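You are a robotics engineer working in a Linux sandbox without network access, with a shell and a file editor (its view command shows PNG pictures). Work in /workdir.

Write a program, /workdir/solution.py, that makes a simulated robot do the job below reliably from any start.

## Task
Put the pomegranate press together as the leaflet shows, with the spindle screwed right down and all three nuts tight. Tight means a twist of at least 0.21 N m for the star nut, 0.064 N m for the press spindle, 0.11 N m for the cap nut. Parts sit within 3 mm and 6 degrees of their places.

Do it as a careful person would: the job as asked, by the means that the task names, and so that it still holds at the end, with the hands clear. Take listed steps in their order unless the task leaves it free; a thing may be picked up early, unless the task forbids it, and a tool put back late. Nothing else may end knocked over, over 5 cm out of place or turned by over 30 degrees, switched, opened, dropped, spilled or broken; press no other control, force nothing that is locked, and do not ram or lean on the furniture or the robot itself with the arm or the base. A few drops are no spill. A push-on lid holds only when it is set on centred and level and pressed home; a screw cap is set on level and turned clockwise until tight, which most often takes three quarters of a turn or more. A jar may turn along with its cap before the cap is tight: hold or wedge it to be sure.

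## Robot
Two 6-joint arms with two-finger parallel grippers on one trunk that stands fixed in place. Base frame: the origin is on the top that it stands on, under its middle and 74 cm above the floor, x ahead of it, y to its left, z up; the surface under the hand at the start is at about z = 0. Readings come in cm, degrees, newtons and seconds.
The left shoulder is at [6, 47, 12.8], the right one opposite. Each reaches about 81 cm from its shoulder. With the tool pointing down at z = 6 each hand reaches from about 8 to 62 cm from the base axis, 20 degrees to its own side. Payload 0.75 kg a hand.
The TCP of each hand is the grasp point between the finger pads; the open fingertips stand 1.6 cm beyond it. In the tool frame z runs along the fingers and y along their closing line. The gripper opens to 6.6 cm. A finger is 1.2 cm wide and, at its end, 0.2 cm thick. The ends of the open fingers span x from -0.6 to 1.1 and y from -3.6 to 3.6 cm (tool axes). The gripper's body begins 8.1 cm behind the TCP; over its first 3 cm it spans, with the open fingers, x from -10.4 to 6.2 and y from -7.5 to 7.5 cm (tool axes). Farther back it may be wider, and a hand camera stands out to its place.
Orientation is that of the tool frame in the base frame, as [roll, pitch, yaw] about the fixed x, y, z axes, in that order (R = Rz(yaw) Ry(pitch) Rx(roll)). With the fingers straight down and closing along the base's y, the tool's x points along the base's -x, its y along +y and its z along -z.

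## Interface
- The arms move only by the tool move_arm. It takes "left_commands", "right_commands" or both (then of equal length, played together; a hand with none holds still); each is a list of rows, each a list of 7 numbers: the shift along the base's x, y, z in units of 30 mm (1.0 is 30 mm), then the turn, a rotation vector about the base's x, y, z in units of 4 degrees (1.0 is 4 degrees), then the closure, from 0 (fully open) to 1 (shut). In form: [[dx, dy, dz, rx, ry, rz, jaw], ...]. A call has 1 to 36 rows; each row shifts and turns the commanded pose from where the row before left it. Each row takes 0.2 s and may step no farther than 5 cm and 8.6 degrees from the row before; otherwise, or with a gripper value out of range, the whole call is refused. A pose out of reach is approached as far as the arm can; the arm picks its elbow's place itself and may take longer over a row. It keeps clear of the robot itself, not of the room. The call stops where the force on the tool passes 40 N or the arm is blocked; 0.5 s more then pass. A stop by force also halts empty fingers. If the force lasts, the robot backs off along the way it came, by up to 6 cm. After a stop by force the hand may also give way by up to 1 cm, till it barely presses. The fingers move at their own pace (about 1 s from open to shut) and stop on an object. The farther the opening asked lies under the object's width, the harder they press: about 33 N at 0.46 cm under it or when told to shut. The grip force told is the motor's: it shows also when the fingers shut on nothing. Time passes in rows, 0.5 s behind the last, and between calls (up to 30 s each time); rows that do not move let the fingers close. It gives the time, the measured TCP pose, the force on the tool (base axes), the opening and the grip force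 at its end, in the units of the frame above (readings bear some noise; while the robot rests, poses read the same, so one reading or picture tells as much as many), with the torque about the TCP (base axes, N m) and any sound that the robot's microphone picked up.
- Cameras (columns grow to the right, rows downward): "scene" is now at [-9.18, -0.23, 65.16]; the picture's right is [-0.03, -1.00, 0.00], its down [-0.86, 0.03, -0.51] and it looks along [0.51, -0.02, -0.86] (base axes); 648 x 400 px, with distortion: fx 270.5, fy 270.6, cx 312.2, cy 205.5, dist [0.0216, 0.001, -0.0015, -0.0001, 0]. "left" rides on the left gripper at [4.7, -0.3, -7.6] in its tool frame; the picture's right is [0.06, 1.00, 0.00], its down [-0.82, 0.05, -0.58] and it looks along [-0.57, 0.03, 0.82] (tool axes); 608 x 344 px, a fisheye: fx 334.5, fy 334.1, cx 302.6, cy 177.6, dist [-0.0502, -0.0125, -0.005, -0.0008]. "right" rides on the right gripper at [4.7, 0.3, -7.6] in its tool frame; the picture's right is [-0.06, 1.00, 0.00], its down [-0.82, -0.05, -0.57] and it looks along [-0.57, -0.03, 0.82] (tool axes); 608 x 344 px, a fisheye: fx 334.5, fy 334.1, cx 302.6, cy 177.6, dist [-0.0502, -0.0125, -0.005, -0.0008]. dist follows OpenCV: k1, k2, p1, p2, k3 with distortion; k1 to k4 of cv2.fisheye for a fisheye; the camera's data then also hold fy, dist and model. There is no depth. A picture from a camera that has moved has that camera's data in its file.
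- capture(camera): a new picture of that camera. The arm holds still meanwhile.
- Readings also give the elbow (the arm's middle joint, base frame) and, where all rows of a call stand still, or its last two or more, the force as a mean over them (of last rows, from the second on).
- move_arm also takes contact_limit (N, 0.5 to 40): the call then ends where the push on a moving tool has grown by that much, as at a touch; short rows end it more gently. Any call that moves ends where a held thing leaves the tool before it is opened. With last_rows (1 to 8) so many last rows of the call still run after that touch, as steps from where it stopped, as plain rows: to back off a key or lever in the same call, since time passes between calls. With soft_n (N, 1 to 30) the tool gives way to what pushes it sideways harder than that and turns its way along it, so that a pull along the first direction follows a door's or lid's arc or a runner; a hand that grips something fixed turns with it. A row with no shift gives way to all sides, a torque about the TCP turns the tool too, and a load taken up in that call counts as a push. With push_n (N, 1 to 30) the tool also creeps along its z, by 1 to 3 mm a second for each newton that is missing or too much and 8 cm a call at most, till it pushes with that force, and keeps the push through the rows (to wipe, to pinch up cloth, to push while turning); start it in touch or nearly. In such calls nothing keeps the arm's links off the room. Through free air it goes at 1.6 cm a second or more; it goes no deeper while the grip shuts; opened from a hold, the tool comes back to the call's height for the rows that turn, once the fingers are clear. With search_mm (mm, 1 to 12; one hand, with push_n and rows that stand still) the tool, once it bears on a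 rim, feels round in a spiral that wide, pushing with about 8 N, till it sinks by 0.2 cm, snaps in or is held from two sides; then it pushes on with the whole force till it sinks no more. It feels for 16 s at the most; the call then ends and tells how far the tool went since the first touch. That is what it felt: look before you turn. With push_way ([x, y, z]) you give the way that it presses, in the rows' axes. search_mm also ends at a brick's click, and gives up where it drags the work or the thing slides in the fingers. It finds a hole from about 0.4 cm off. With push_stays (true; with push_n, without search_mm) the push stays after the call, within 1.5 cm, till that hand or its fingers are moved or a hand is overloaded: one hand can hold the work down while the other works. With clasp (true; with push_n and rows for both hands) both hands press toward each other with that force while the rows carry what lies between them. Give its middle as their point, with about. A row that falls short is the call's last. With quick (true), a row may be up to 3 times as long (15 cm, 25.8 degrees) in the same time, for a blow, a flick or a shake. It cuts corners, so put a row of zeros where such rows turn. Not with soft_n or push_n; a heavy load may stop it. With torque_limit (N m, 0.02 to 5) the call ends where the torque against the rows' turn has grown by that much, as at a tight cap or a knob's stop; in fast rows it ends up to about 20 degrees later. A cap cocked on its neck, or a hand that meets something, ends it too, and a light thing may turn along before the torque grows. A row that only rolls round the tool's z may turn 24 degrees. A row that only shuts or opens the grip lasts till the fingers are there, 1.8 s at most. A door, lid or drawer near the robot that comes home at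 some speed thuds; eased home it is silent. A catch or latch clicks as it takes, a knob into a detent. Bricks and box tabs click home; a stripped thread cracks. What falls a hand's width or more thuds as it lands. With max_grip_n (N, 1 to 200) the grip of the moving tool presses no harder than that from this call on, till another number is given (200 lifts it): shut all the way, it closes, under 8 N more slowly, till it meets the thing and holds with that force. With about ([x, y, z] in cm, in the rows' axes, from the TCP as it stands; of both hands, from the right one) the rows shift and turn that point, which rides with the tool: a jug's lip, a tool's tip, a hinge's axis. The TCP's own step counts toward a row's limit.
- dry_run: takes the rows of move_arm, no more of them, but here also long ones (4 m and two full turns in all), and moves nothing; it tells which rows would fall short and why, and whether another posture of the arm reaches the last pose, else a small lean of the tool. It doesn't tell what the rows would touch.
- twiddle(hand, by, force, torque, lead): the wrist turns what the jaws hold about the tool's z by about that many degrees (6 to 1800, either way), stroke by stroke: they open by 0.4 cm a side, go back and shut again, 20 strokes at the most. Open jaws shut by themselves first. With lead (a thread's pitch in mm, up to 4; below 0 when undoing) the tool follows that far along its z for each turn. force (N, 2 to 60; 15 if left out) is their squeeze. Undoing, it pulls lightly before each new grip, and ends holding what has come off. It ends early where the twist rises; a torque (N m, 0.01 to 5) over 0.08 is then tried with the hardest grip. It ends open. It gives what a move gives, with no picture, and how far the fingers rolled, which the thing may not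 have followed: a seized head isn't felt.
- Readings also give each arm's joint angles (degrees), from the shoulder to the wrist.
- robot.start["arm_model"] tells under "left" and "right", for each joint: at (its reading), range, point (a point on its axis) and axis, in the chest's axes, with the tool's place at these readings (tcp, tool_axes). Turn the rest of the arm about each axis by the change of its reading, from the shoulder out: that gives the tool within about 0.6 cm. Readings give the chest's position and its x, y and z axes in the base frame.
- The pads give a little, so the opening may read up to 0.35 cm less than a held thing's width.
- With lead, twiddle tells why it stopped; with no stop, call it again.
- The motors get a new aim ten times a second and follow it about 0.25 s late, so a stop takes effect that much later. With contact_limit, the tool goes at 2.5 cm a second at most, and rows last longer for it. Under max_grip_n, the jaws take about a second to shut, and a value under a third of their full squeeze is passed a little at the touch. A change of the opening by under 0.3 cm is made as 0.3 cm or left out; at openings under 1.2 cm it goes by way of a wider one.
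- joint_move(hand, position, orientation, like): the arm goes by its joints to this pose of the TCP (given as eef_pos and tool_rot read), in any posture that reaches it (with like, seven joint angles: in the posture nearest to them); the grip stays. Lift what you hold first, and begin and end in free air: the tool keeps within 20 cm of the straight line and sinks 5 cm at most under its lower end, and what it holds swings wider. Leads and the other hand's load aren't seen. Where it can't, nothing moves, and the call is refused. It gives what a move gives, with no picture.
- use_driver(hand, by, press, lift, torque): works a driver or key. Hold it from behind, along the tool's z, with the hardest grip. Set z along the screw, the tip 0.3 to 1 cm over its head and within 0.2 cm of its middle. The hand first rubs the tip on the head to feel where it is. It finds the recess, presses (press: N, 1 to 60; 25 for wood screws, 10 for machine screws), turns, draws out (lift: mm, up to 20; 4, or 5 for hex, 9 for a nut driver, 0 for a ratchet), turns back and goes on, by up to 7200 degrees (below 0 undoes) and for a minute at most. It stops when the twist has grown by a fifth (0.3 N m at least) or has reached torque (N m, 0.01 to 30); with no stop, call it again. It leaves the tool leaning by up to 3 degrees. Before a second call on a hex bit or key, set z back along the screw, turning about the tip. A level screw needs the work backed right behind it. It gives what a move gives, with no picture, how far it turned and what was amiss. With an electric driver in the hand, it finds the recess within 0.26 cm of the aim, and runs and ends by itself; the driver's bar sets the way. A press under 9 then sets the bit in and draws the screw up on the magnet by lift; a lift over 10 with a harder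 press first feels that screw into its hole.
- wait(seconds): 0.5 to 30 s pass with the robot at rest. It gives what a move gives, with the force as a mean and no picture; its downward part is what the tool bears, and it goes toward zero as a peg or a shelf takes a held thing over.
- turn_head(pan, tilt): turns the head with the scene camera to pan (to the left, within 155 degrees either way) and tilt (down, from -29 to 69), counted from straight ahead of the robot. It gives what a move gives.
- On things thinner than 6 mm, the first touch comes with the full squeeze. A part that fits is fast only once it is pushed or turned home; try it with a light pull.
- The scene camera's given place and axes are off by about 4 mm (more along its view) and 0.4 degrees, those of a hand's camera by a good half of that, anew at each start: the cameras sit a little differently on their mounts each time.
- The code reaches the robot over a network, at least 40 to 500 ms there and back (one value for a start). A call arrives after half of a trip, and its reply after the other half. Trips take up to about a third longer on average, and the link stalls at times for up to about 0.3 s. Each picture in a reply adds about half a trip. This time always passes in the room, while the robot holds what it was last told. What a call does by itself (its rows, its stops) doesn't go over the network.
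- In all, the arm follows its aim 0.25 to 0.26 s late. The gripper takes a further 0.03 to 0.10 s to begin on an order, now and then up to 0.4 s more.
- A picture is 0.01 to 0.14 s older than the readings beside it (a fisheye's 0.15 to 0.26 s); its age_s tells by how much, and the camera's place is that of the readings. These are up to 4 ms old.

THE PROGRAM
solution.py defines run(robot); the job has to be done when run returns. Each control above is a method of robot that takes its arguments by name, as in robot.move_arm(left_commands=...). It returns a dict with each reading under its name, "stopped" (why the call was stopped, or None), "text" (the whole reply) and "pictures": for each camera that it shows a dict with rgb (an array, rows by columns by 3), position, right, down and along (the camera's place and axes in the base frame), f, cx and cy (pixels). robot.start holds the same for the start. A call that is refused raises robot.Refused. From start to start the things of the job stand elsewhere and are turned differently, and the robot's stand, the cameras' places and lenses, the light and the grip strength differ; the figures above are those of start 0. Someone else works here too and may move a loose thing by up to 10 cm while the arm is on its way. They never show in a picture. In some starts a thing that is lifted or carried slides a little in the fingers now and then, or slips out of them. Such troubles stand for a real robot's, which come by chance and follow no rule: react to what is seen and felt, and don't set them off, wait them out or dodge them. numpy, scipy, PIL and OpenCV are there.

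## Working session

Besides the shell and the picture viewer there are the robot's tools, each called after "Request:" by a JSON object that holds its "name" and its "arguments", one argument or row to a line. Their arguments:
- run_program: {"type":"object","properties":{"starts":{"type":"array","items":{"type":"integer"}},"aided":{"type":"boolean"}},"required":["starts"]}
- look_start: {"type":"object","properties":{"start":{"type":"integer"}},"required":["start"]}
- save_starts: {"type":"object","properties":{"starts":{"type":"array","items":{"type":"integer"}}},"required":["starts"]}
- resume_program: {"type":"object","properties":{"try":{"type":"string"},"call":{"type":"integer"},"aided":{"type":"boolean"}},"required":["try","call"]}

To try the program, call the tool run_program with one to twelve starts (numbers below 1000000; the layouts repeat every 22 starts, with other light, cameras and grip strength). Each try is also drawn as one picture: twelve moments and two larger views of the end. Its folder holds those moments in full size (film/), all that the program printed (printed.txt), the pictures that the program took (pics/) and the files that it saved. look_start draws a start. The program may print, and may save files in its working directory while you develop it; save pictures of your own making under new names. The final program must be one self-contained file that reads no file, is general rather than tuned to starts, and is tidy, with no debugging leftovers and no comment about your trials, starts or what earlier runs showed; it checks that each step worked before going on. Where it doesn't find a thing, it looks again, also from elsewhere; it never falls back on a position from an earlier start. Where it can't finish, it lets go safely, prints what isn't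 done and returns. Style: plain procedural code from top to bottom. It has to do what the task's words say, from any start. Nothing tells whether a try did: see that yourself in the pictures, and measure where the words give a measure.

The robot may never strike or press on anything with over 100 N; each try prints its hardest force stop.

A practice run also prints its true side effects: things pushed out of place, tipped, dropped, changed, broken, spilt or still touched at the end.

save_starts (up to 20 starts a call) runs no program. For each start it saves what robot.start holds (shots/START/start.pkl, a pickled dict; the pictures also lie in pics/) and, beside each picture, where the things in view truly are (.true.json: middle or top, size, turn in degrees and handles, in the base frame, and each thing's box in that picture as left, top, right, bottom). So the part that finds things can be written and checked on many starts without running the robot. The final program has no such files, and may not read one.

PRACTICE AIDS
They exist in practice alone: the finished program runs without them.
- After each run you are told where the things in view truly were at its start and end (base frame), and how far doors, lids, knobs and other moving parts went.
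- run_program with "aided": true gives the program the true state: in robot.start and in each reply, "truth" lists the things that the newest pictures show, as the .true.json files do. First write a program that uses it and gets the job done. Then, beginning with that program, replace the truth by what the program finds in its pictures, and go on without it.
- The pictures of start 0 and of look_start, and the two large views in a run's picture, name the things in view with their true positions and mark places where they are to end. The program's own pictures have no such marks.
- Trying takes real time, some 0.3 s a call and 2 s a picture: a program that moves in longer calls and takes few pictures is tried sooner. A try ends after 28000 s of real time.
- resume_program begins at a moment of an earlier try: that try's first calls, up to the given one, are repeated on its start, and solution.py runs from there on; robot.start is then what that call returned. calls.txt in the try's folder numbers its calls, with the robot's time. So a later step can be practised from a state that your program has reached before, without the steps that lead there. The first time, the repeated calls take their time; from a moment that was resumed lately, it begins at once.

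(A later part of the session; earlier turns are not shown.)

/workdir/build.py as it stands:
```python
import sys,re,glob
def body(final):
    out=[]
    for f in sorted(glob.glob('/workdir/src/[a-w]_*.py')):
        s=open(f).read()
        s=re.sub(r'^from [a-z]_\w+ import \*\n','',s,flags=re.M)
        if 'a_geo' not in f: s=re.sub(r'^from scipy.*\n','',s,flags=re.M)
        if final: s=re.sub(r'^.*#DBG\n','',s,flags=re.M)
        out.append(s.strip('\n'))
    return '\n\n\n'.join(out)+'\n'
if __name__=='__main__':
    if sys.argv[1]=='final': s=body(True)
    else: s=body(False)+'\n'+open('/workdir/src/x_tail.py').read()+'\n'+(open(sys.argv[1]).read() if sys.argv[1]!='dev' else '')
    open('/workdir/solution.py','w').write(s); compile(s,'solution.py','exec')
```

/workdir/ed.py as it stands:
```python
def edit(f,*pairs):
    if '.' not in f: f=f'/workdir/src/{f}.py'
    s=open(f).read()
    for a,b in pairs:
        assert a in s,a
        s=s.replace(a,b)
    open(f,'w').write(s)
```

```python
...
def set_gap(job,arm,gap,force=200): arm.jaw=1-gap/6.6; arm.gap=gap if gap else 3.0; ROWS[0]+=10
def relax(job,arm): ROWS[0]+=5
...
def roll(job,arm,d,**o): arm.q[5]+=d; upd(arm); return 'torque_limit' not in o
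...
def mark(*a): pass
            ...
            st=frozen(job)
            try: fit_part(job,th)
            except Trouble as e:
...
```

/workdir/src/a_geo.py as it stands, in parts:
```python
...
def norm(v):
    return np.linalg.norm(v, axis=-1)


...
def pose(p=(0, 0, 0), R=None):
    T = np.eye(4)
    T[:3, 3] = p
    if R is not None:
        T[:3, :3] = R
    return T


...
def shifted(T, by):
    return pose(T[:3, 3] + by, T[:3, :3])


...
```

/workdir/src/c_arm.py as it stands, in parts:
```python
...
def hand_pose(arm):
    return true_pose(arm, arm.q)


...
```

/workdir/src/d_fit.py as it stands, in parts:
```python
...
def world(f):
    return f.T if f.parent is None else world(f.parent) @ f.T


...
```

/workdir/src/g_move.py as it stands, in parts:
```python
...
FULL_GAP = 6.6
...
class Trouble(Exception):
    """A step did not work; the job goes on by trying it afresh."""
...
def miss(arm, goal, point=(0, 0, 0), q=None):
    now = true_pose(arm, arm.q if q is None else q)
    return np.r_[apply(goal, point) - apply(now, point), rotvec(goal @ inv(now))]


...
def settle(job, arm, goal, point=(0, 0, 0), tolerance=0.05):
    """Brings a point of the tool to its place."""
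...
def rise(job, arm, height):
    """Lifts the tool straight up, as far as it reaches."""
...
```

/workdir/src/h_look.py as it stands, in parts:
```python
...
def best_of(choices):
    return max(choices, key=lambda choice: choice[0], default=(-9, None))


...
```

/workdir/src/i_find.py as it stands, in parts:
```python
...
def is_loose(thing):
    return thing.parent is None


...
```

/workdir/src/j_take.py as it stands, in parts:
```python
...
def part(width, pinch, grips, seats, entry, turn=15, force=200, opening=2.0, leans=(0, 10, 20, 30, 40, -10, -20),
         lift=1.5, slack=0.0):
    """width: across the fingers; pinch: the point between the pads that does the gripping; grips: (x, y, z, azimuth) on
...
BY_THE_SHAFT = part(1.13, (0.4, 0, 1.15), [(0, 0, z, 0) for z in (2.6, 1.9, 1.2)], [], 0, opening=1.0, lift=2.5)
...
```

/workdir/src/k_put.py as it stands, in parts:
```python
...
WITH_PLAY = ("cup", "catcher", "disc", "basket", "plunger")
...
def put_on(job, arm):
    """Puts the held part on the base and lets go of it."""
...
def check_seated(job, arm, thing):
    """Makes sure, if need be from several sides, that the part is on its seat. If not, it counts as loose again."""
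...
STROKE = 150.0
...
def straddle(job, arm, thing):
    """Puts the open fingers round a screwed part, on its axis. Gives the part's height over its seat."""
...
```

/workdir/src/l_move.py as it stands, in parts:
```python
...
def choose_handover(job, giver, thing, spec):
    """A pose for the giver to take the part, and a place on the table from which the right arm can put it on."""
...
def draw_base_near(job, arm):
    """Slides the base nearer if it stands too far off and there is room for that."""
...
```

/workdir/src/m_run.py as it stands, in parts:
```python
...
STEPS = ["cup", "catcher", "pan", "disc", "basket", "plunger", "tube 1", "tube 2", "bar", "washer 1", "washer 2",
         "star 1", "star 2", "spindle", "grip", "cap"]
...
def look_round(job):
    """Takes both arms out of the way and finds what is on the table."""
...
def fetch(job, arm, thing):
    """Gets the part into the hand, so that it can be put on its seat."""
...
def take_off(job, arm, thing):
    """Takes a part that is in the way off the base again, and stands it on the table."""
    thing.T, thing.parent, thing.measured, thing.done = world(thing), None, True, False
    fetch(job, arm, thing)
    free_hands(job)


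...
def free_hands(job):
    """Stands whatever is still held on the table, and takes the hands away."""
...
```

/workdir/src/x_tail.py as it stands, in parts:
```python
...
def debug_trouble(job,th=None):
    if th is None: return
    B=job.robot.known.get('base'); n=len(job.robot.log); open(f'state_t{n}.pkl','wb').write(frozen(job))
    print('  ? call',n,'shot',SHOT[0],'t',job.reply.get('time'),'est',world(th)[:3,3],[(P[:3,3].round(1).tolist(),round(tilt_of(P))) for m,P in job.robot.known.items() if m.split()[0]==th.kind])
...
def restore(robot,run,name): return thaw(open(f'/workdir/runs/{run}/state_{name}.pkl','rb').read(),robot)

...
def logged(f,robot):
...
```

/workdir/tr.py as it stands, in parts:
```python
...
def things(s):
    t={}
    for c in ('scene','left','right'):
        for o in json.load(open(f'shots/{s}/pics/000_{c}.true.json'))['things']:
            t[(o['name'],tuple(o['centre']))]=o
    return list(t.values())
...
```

```bash
cd /workdir && cat > p44.py <<'EOF'
from ed import edit
edit('j_take',
('''BY_THE_SHAFT = part(1.13, (0.4, 0, 1.15), [(0, 0, z, 0) for z in (2.6, 1.9, 1.2)], [], 0, opening=1.0, lift=2.5)
''','''SECOND_HOLDS = {
    "spindle": [part(1.13, (0.4, 0, 1.15), [(0, 0, z, 0) for z in (2.6, 1.9, 1.2)], [], 0, opening=1.0, lift=2.5)],
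    "catcher": [part(1.0, (0.3, 0, 1.1), [(0, y, 1.9, 0) for y in (2.2, -2.2)], [], 0, force=12, opening=1.6, lift=2.5)],
    "cup": [part(0.35, (0.3, 0, 0.7), [(0, y, 3.3, 0) for y in (2.2, -2.2)], [], 0, force=12, opening=1.6, lift=2.5)],
}
'''),
('''        set_gap(job, arm, spec.opening)
        raise Trouble(f"the fingers did not close on the {thing.name}")''',
'''        set_gap(job, arm, spec.opening if is_loose(thing) or thing.kind in WITH_PLAY else FULL_GAP)
        raise Trouble(f"the fingers did not close on the {thing.name}")'''))
edit('k_put',
('''THREADS = {"star": Record(tight=0.21, height=1.85), "spindle": Record(tight=0.064, height=5.8),
           "cap": Record(tight=0.11, height=2.0)}''','''THREADS = {"star": Record(tight=0.21, height=2.15), "spindle": Record(tight=0.064, height=6.15),
           "cap": Record(tight=0.11, height=2.15)}'''),
('''on its axis. Gives the part's height over its seat."""''','''on its axis. Gives its height over its seat and the tool's pose."""'''),
('''    return min(heights, default=0.0)
''','''    return min(heights, default=0.0), goal
'''),
('''def run_down(job, arm, thing):''','''def run_down(job, arm, thing, goal):'''),
('''        roll(job, arm, -STROKE - arm.q[5])
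''','''        roll(job, arm, -STROKE - arm.q[5])
        drift = miss(arm, goal)[:3]
        if norm(drift) > 0.3:
            settle(job, arm, shifted(hand_pose(arm), drift), tolerance=0.08)
            relax(job, arm)
            print('   drift', drift, miss(arm, goal)[:3])  #DBG
'''),
('''        height = straddle(job, arm, thing)''','''        height, goal = straddle(job, arm, thing)'''),
('''            run_down(job, arm, thing)''','''            run_down(job, arm, thing, goal)'''))
edit('l_move',
('''    set_gap(job, arm, thing.spec.opening)
    rise(job, arm, 3)


def put_aside''','''    set_gap(job, arm, min(thing.spec.opening, arm.gap + 2))
    rise(job, arm, 3)


def put_aside'''))
edit('m_run',
('''    holds = [thing.spec] + [BY_THE_SHAFT] * (thing.kind == "spindle")
    better, way = best_of([choose_handover(job, giver, thing, spec) for spec in holds])
''','''    better, way = choose_handover(job, giver, thing, thing.spec)
    for spec in SECOND_HOLDS.get(thing.kind, ()) if thing.kind == "spindle" or better <= 0 else ():
        better, way = best_of([(better, way), choose_handover(job, giver, thing, spec)])
'''),
('''def fit_part(job, thing):
    """Goes on with a part from wherever it is now: on the table or on its seat."""
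    arm, catcher, pan = job.arms["right"], job.things["catcher"], job.things["pan"]
    draw_base_near(job, arm)
    if is_loose(thing):
        if thing is catcher and pan.seen and world(pan)[2, 3] > 3:
            take_off(job, arm, pan)
        fetch(job, arm, thing)
        put_on(job, arm)
    check_seated(job, arm, thing)
    if thing is pan and catcher.done:
        check_seated(job, arm, catcher)
''','''def left_over(job):
    return [job.things[name] for name in STEPS if not job.things[name].done]


def fit_next_part(job):
    """Goes on with the first part that is not fitted, from wherever it is now: on the table or on its seat."""
    arm, thing = job.arms["right"], left_over(job)[0]
    draw_base_near(job, arm)
    if is_loose(thing):
        if thing.kind == "catcher" and thing.fallen:
            check_seated(job, arm, job.things["cup"])
        for other in [job.things[name] for name in IN_THE_WAY.get(thing.kind, ())]:
            if other.seen and world(other)[2, 3] > 1:
                take_off(job, arm, other)
        fetch(job, arm, thing)
        put_on(job, arm)
    check_seated(job, arm, thing)
    if thing.kind == "pan":
        check_seated(job, arm, job.things["catcher"])
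'''),
('''         "star 1", "star 2", "spindle", "grip", "cap"]
''','''         "star 1", "star 2", "spindle", "grip", "cap"]
IN_THE_WAY = {"cup": ("pan", "catcher"), "catcher": ("pan",)}
'''),
('''def keep_trying(job, step, *arguments):''','''def keep_trying(job, step):'''),
('''            step(job, *arguments)''','''            step(job)'''),
('''debug_trouble(job, *arguments)''','''debug_trouble(job, *left_over(job)[:1])'''),
('''def left_over(job):
    return [name for name in STEPS if not job.things[name].done]


def run''','''def run'''),
('''            step = left_over(job)[:1]  #DBG
            if not left_over(job) or not keep_trying(job, fit_part, job.things[left_over(job)[0]]):
                break
            mark(job, step[0])  #DBG
    keep_trying(job, free_hands)
    print("Not fitted: " + ", ".join(left_over(job)) + "." if left_over(job) else "The press is put together.")''',
'''            if not left_over(job) or not keep_trying(job, fit_next_part):
                break
            mark(job, [name for name in STEPS if job.things[name].done][-1])  #DBG
    keep_trying(job, free_hands)
    missing = ", ".join(thing.name for thing in left_over(job))
    print(f"Not fitted: {missing}." if missing else "The press is put together.")'''))
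EOF
PYTHONPATH=/workdir python p44.py; sed -i 's/try: fit_part(job,th)/try: fit_next_part(job)/' ghost.py; grep -n "BY_THE_SHAFT\|fit_part" src/*.py e12.py; cat e12.py; cat both.sh
```

```text
def exp(robot):
    job=restore(robot,'038_start234','plunger'); arm=job.arms['right']; pl=job.things['plunger']
    T=raised(hand_pose(arm),-3.35); grasp=inv(world(pl))@T; rng=np.random.default_rng(0)
    def look(side=0,dist=15,lean=-30):
        top=apply(world(pl),(0,0,5.8))
        bring_camera(job,arm,top,dist,tool_pose(top,bearing(top-SHOULDER['right'])+side,lean))
        print('LOOK',side,dist,lean,round(tilt_of(hand_pose(arm)@arm.mount)),SHOT[0]+1)
        return measure_seated(job,arm,pl,(0,),(0.2,0.2,0.05,0.3,0.3))
    for side,dist,lean in ((0,15,-30),(90,15,-30),(-90,15,-30),(0,20,-30),(0,15,0),(90,15,0),(-90,15,0)):
        try: look(side,dist,lean)
        except Trouble as e: print(e)
    for n in range(7):
        match,S=look()
        off=job.things['base'].T[:3,:3]@(np.r_[S[:2,3],0]-(rng.normal(0,.15,3)*(1,1,0) if n%2 else 0))
        approach(job,arm,raised(T,3)); slide(job,arm,T,0.5); settle(job,arm,T,pl.spec.pinch,0.04)
        set_gap(job,arm,0,20); T=shifted(T,-off)
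        settle(job,arm,raised(T,0.15),inv(grasp)[:3,3],0.04)
        print('CYCLE',n,off,miss(arm,T,inv(grasp)[:3,3]))
        set_gap(job,arm,3.0); rise(job,arm,3)
    look()
def run(robot): logged(exp,robot)
(OMP_NUM_THREADS=1 python $1 'range(0,11)' $2 > v/a.txt 2>&1 & OMP_NUM_THREADS=1 python $1 'range(11,22)' $2 > v/b.txt 2>&1; wait); cat v/a.txt v/b.txt
```

```bash
cd /workdir && cat > p45.py <<'EOF'
from ed import edit
edit('j_take',
('''    "spindle": [part(1.13, (0.4, 0, 1.15), [(0, 0, z, 0) for z in (2.6, 1.9, 1.2)], [], 0, opening=1.0, lift=2.5)],
    "catcher": [part(1.0, (0.3, 0, 1.1), [(0, y, 1.9, 0) for y in (2.2, -2.2)], [], 0, force=12, opening=1.6, lift=2.5)],
    "cup": [part(0.35, (0.3, 0, 0.7), [(0, y, 3.3, 0) for y in (2.2, -2.2)], [], 0, force=12, opening=1.6, lift=2.5)],
''','''    "spindle": part(1.13, (0.4, 0, 1.15), [(0, 0, z, 0) for z in (2.6, 1.9, 1.2)], [], 0, opening=1.0, lift=2.5),
    "catcher": part(1.0, (0.3, 0, 1.1), [(0, y, 1.9, 0) for y in (2.2, -2.2)], [], 0, force=12, opening=1.6, lift=2.5),
    "cup": part(0.35, (0.3, 0, 0.7), [(0, y, 3.3, 0) for y in (2.2, -2.2)], [], 0, force=12, opening=1.6, lift=2.5),
'''))
edit('m_run',
('''    for spec in SECOND_HOLDS.get(thing.kind, ()) if thing.kind == "spindle" or better <= 0 else ():
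        better, way = best_of([(better, way), choose_handover(job, giver, thing, spec)])
''','''    if thing.kind == "spindle" or (thing.kind in SECOND_HOLDS and better <= 0):
        better, way = best_of([(better, way), choose_handover(job, giver, thing, SECOND_HOLDS[thing.kind])])
'''))
EOF
PYTHONPATH=/workdir python p45.py; cat > e16.py <<'EOF'
def exp(robot):
    job=restore(robot,'043_start302','t205'); job.reply=robot.start
    free_hands(job); look_round(job)
    while not job.things['disc'].done:
        if not keep_trying(job,fit_next_part): break
        mark(job,[n for n in STEPS if job.things[n].done][-1])
def run(robot): logged(exp,robot)
EOF
python build.py e16.py
```

```text
(no output)
```

Request:
{"name": "resume_program", "arguments": {
  "try": "043_start302",
  "call": 205,
  "aided": true
}}

```text
start 302: the program ran to its end; ended at 919 s after 179 calls; force stops 0; side effects: none; picture: runs/046_start302/film.png
truly, at the start (base frame, cm): press base middle [32.0, -6.1, 9.5], turned -93.0 degrees; juice cup middle [17.9, -15.3, 2.0], turned 14.0 degrees; seed catcher middle [51.1, -45.8, 1.0], turned -8.0 degrees; juice pan middle [34.2, 13.1, 0.8], turned -179.0 degrees; drain disc middle [10.2, 25.2, 0.6], turned -34.0 degrees; press basket middle [17.4, 14.0, 2.8], turned 107.0 degrees; press plunger middle [34.5, 26.9, 2.9], turned 16.0 degrees; spacer tube middle [48.7, -17.6, 5.3], turned -89.0 degrees; spacer tube middle [48.8, -22.6, 5.3], turned -89.0 degrees; crossbar middle [22.7, -31.4, 0.9], turned 58.0 degrees; washer middle [49.0, -33.4, 1.7], turned -89.0 degrees; washer middle [49.0, -38.0, 1.7], turned -89.0 degrees; hand grip middle [23.4, -44.5, 0.6], turned 177.0 degrees; star nut middle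 [37.2, -33.6, 0.9], turned -5.0 degrees; star nut middle [36.6, -39.2, 0.9], turned -27.0 degrees; press spindle middle [52.9, -29.9, 1.3], turned -44.0 degrees
truly, at the end (base frame, cm): press base middle [30.2, -11.1, 9.5], turned -88.0 degrees; juice cup middle [25.2, -11.3, 3.4], turned 149.0 degrees; seed catcher middle [25.2, -11.2, 4.7], turned -1.0 degrees; juice pan middle [32.0, -11.1, 7.0], turned -88.0 degrees; drain disc middle [33.5, -11.0, 7.2], turned 102.0 degrees; press basket middle [17.4, 14.0, 2.8], turned 107.0 degrees; press plunger middle [34.5, 26.9, 2.9], turned 16.0 degrees; spacer tube middle [48.7, -17.6, 5.3], turned -89.0 degrees; spacer tube middle [48.8, -22.6, 5.3], turned -89.0 degrees; crossbar middle [22.7, -31.4, 0.9], turned 58.0 degrees; hand grip middle [23.4, -44.5, 0.6], turned 177.0 degrees; star nut middle [37.2, -33.6, 0.9], turned -5.0 degrees; star nut middle [36.6, -39.2, 0.9], turned -27.0 degrees; press spindle middle [52.9, -29.9, 1.3], turned -44.0 degrees; cap nut middle [36.6, -46.5, 0.9], turned 102.0 degrees; tasting pick middle [40.3, 53.4, 4.3], turned -90.0 degrees
['== disc call 179 shot 41 t=918.8'] []
```

```bash
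cd /workdir && grep -v -E "^   (down|held)" runs/046_start302/log.txt | cut -c1-170 | head -50
```

```text
  survey {'disc': 0.61, 'catcher': 0.32, 'star 1': 0.68, 'star 2': 0.56, 'basket': 0.47, 'cap': 0.56, 'grip': 0.59, 'plunger': 0.62} []
  seated 0.00@0.00 0.00@0.60 0.00@1.20 [0. 0.] | true [ 0.02 -8.5   1.4 ] tilt 0 yaw -122 base [ 33.6 -11.  -88. ]
  seated 0.46@-0.09 0.36@-0.06 0.22@0.30 [-0.06 -0.01] | true [ 0.02 -8.5   1.4 ] tilt 0 yaw -122 base [ 33.6 -11.  -88. ]
  grasp 1.28
  look 0.35 0.5 [-0.06 -0.07 -0.01] 0
  look 0.35 0.2 [-0.02 -0.02  0.07] 0
  look 0.33 0.12 [ 0.01 -0.    0.01] 0
  at grasp [ 0.02  0.03 -0.01] [-0.04  0.02 -0.04 -0.06  0.17 -0.09]
  gap 0.33 27.5
  examined 0.58 [ 28.76 -15.26   2.46] 0 [(0.58, 0), (0.57, 1), (0.57, 1), (0.49, 4), (0.58, 0), (0.57, 0), (0.57, 0), (0.57, 1)]
  grasp -9
  handover right 2.38 (1.0, array([ 35.5, -27. ]))
  look 0.62 0.84 [ 0.02  0.02 -0.06] 0
  look 0.47 0.76 [-0.    0.02  0.06] 0
  look 0.44 0.73 [ 0.02 -0.    0.02] 0
  at grasp [-0.04  0.08  0.06] [ 0.05 -0.01 -0.13  0.21 -0.48  0.2 ]
  gap 1.07 13.4
  look 0.42 0.97 [-0.03 -0.25  0.01] 0
  look 0.41 0.98 [-0.   -0.03  0.01] 0
  look 0.35 0.96 [-0.01  0.05  0.02] 0
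  at grasp [-0.12  0.01 -0.07] [ 0.04  0.05  0.05  0.36 -0.44  0.14]
  gap 5.33 10.4
  line up 0.4 [  0.35  -0.     0.69  -1.36 179.62  -0.27]
  est-true (mid) [0.05 0.05 0.02] tilt 0.5 0.0 yaw 
  est-true (mid) [ 0.08 -0.02  0.11] tilt 0.1 1.0 yaw 
   centred [-0.04 -0.02  0.06  0.   -0.03 -0.03] [-0.01  0.07]
  seated 0.50@0.10 0.40@0.11 0.40@0.13 [-0.06  0.05] | true [-0.07 -8.4   3.7 ] tilt 0 yaw 87 base [ 33.6 -11.  -88. ]
== catcher call 89 shot 19 t=718.1
  grasp 1.69
  look 0.45 0.69 [-0.04 -0.    0.  ] -4
  look 0.4 0.92 [0.04 0.01 0.13] 0
  look 0.35 0.8 [-0.01 -0.01  0.01] 0
  at grasp [ 0.06  0.08 -0.  ] [-0.02 -0.05 -0.07 -0.4  -0.17 -0.47]
  gap 0.3 28.1
  line up 0.42 [   0.4     0.06    1.08    1.56 -160.      3.05]
  est-true (mid) [-0.04  0.11 -0.02] tilt 0.1 0.0 yaw -0.2
   threaded 0.3 [-0.93 -0.5 ] 1.9 | true [ 0.06  0.01 18.36] tilt 2 yaw 0 base [ 33.6 -11.  -88. ]
   threaded 0.29 [-1.69 -1.65] 0.9 | true [ 0.06 -0.11 17.33] tilt 1 yaw 0 base [ 33.6 -11.  -88. ]
  seated 0.36@0.11 0.26@0.15 0.14@0.41 [0.01 0.01] | true [ 0.09 -0.02  6.2 ] tilt 0 yaw -1 base [ 33.6 -11.  -88. ]
  seated 0.00@0.00 0.00@0.60 0.00@1.20 [0. 0.] | true [-0.07 -8.4   3.7 ] tilt 0 yaw 87 base [ 33.6 -11.  -88. ]
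  seated 0.52@0.13 0.41@0.16 0.41@0.21 [-0.05 -0.02] | true [-0.07 -8.4   3.7 ] tilt 0 yaw 87 base [ 33.6 -11.  -88. ]
== pan call 128 shot 30 t=798.8
  grasp -9
  handover left 2.41 (5.44, array([14.5, -1.5]))
  look 0.51 0.9 [-0.82  0.47  0.02] 0
  look 0.47 0.84 [-0.02  0.02 -0.01] 0
  look 0.42 0.82 [ 0.   -0.01 -0.  ] 0
  at grasp [ 0.02  0.07 -0.  ] [-0.04  0.08  0.01  0.   -0.02 -0.13]
  gap 5.37 17.1
  look 0.43 0.65 [ 0.47 -0.16  0.05] 0
```

```bash
cd /workdir && sh both.sh ghost.py 2>&1 | cut -c1-220
```

```text
0 23 1398 ['pan -9 l1.58(0.2 ', 'plunger -9 l2.0(1.6 ', 'spindle -9 r2.09(1.1 ', 'grip -9 r1.52(5.6 ']
1 26 1342 ['pan -0.58 l1.74(0.2 ', 'disc -9 l2.41(5.4 ', 'washer 1 0.27 r-9(1.6 ']
2 14 1256 ['grip -9 r1.43(5.6 ']
3 13 1234 ['plunger -9 l2.0(1.6 ']
4 15 1231 ['pan -9 l1.64(0.2 ']
5 27 1327 ['pan -0.6 l1.65(0.2 ', 'spindle 0.09 r2.04(1.1 ', 'grip -9 r1.74(5.6 ']
6 14 1271 ['pan -9 l1.68(0.2 ']
7 16 1308 ["DRAG cup [' -6.8 [-2.  0.  0.']-1.6", 'disc -9 l2.41(5.4 ', 'grip -9 r1.4(5.6 ']
8 18 1357 ['disc -9 l2.41(5.4 ', 'basket -9 l3.0(0.2 ', 'plunger -9 l2.0(1.6 ']
9 13 1222 ['spindle -9 r2.23(1.1 ']
10 16 1318 ['pan -9 l1.69(0.2 ', 'disc -9 l2.41(5.4 ']
11 17 1283 ['pan -9 l1.69(0.2 ', 'grip -9 r1.43(5.6 ']
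12 20 1384 ["DRAG cup [' -6.8 [-6. -3.  0.']-1.5", 'pan -9 l1.64(0.2 ', 'spindle -9 r2.1(1.1 ', 'grip -9 r1.43(5.6 ']
13 24 1463 ["DRAG cup [' -6.8 [-2. -2.  0.']-1.6", 'pan -9 l1.74(0.2 ', 'disc -9 l2.41(5.4 ', 'plunger -9 l2.0(1.6 ', 'spindle -9 r2.19(2.6 ']
14 28 1341 ['pan -0.79 l1.69(0.2 ', 'spindle 0.14 r2.29(1.1 ', 'grip -9 r1.63(5.6 ']
15 21 1450 ["DRAG cup [' -6.8 [-3. -3.  0.']-1.6", 'pan -9 l1.66(0.2 ', 'disc -9 l2.41(5.4 ', 'plunger -9 l2.0(1.6 ', 'cap -9 r1.43(2.2 ']
16 33 1451 ["DRAG cup [' -6.8 [-3. -5.  0.']-1.5", 'pan -9 l1.7(0.2 ', 'disc -9 l2.41(5.4 ', 'plunger -9 l2.0(1.6 ', 'spindle -9 r0.36(1.1 ']
17 17 1318 ['pan -0.58 l1.69(0.2 ', 'disc -9 l2.41(5.4 ']
18 18 1382 ["DRAG cup [' -6.8 [-1. -4.  0.']-1.5", 'pan -9 l1.69(0.2 ', 'disc -9 l2.41(5.4 ', 'grip -9 r1.42(5.6 ']
19 15 1319 ['pan -9 l1.68(0.2 ', 'disc -9 l2.41(5.4 ']
20 20 1425 ["DRAG cup [' 6.8 [-4. -8.  0.']-0.4", 'pan -9 l1.66(0.2 ', 'disc -9 l2.41(5.4 ', 'spindle -9 r2.29(2.6 ']
21 14 1289 ['disc -9 l2.41(5.4 ', 'cap -9 r1.12(2.2 ']
```

```bash
cd /workdir && python build.py dev && rm -rf old/src_047 && cp -r src old/src_047 && awk 'length>120' src/[a-m]_*.py | grep -v DBG
```

```text
(no output)
```

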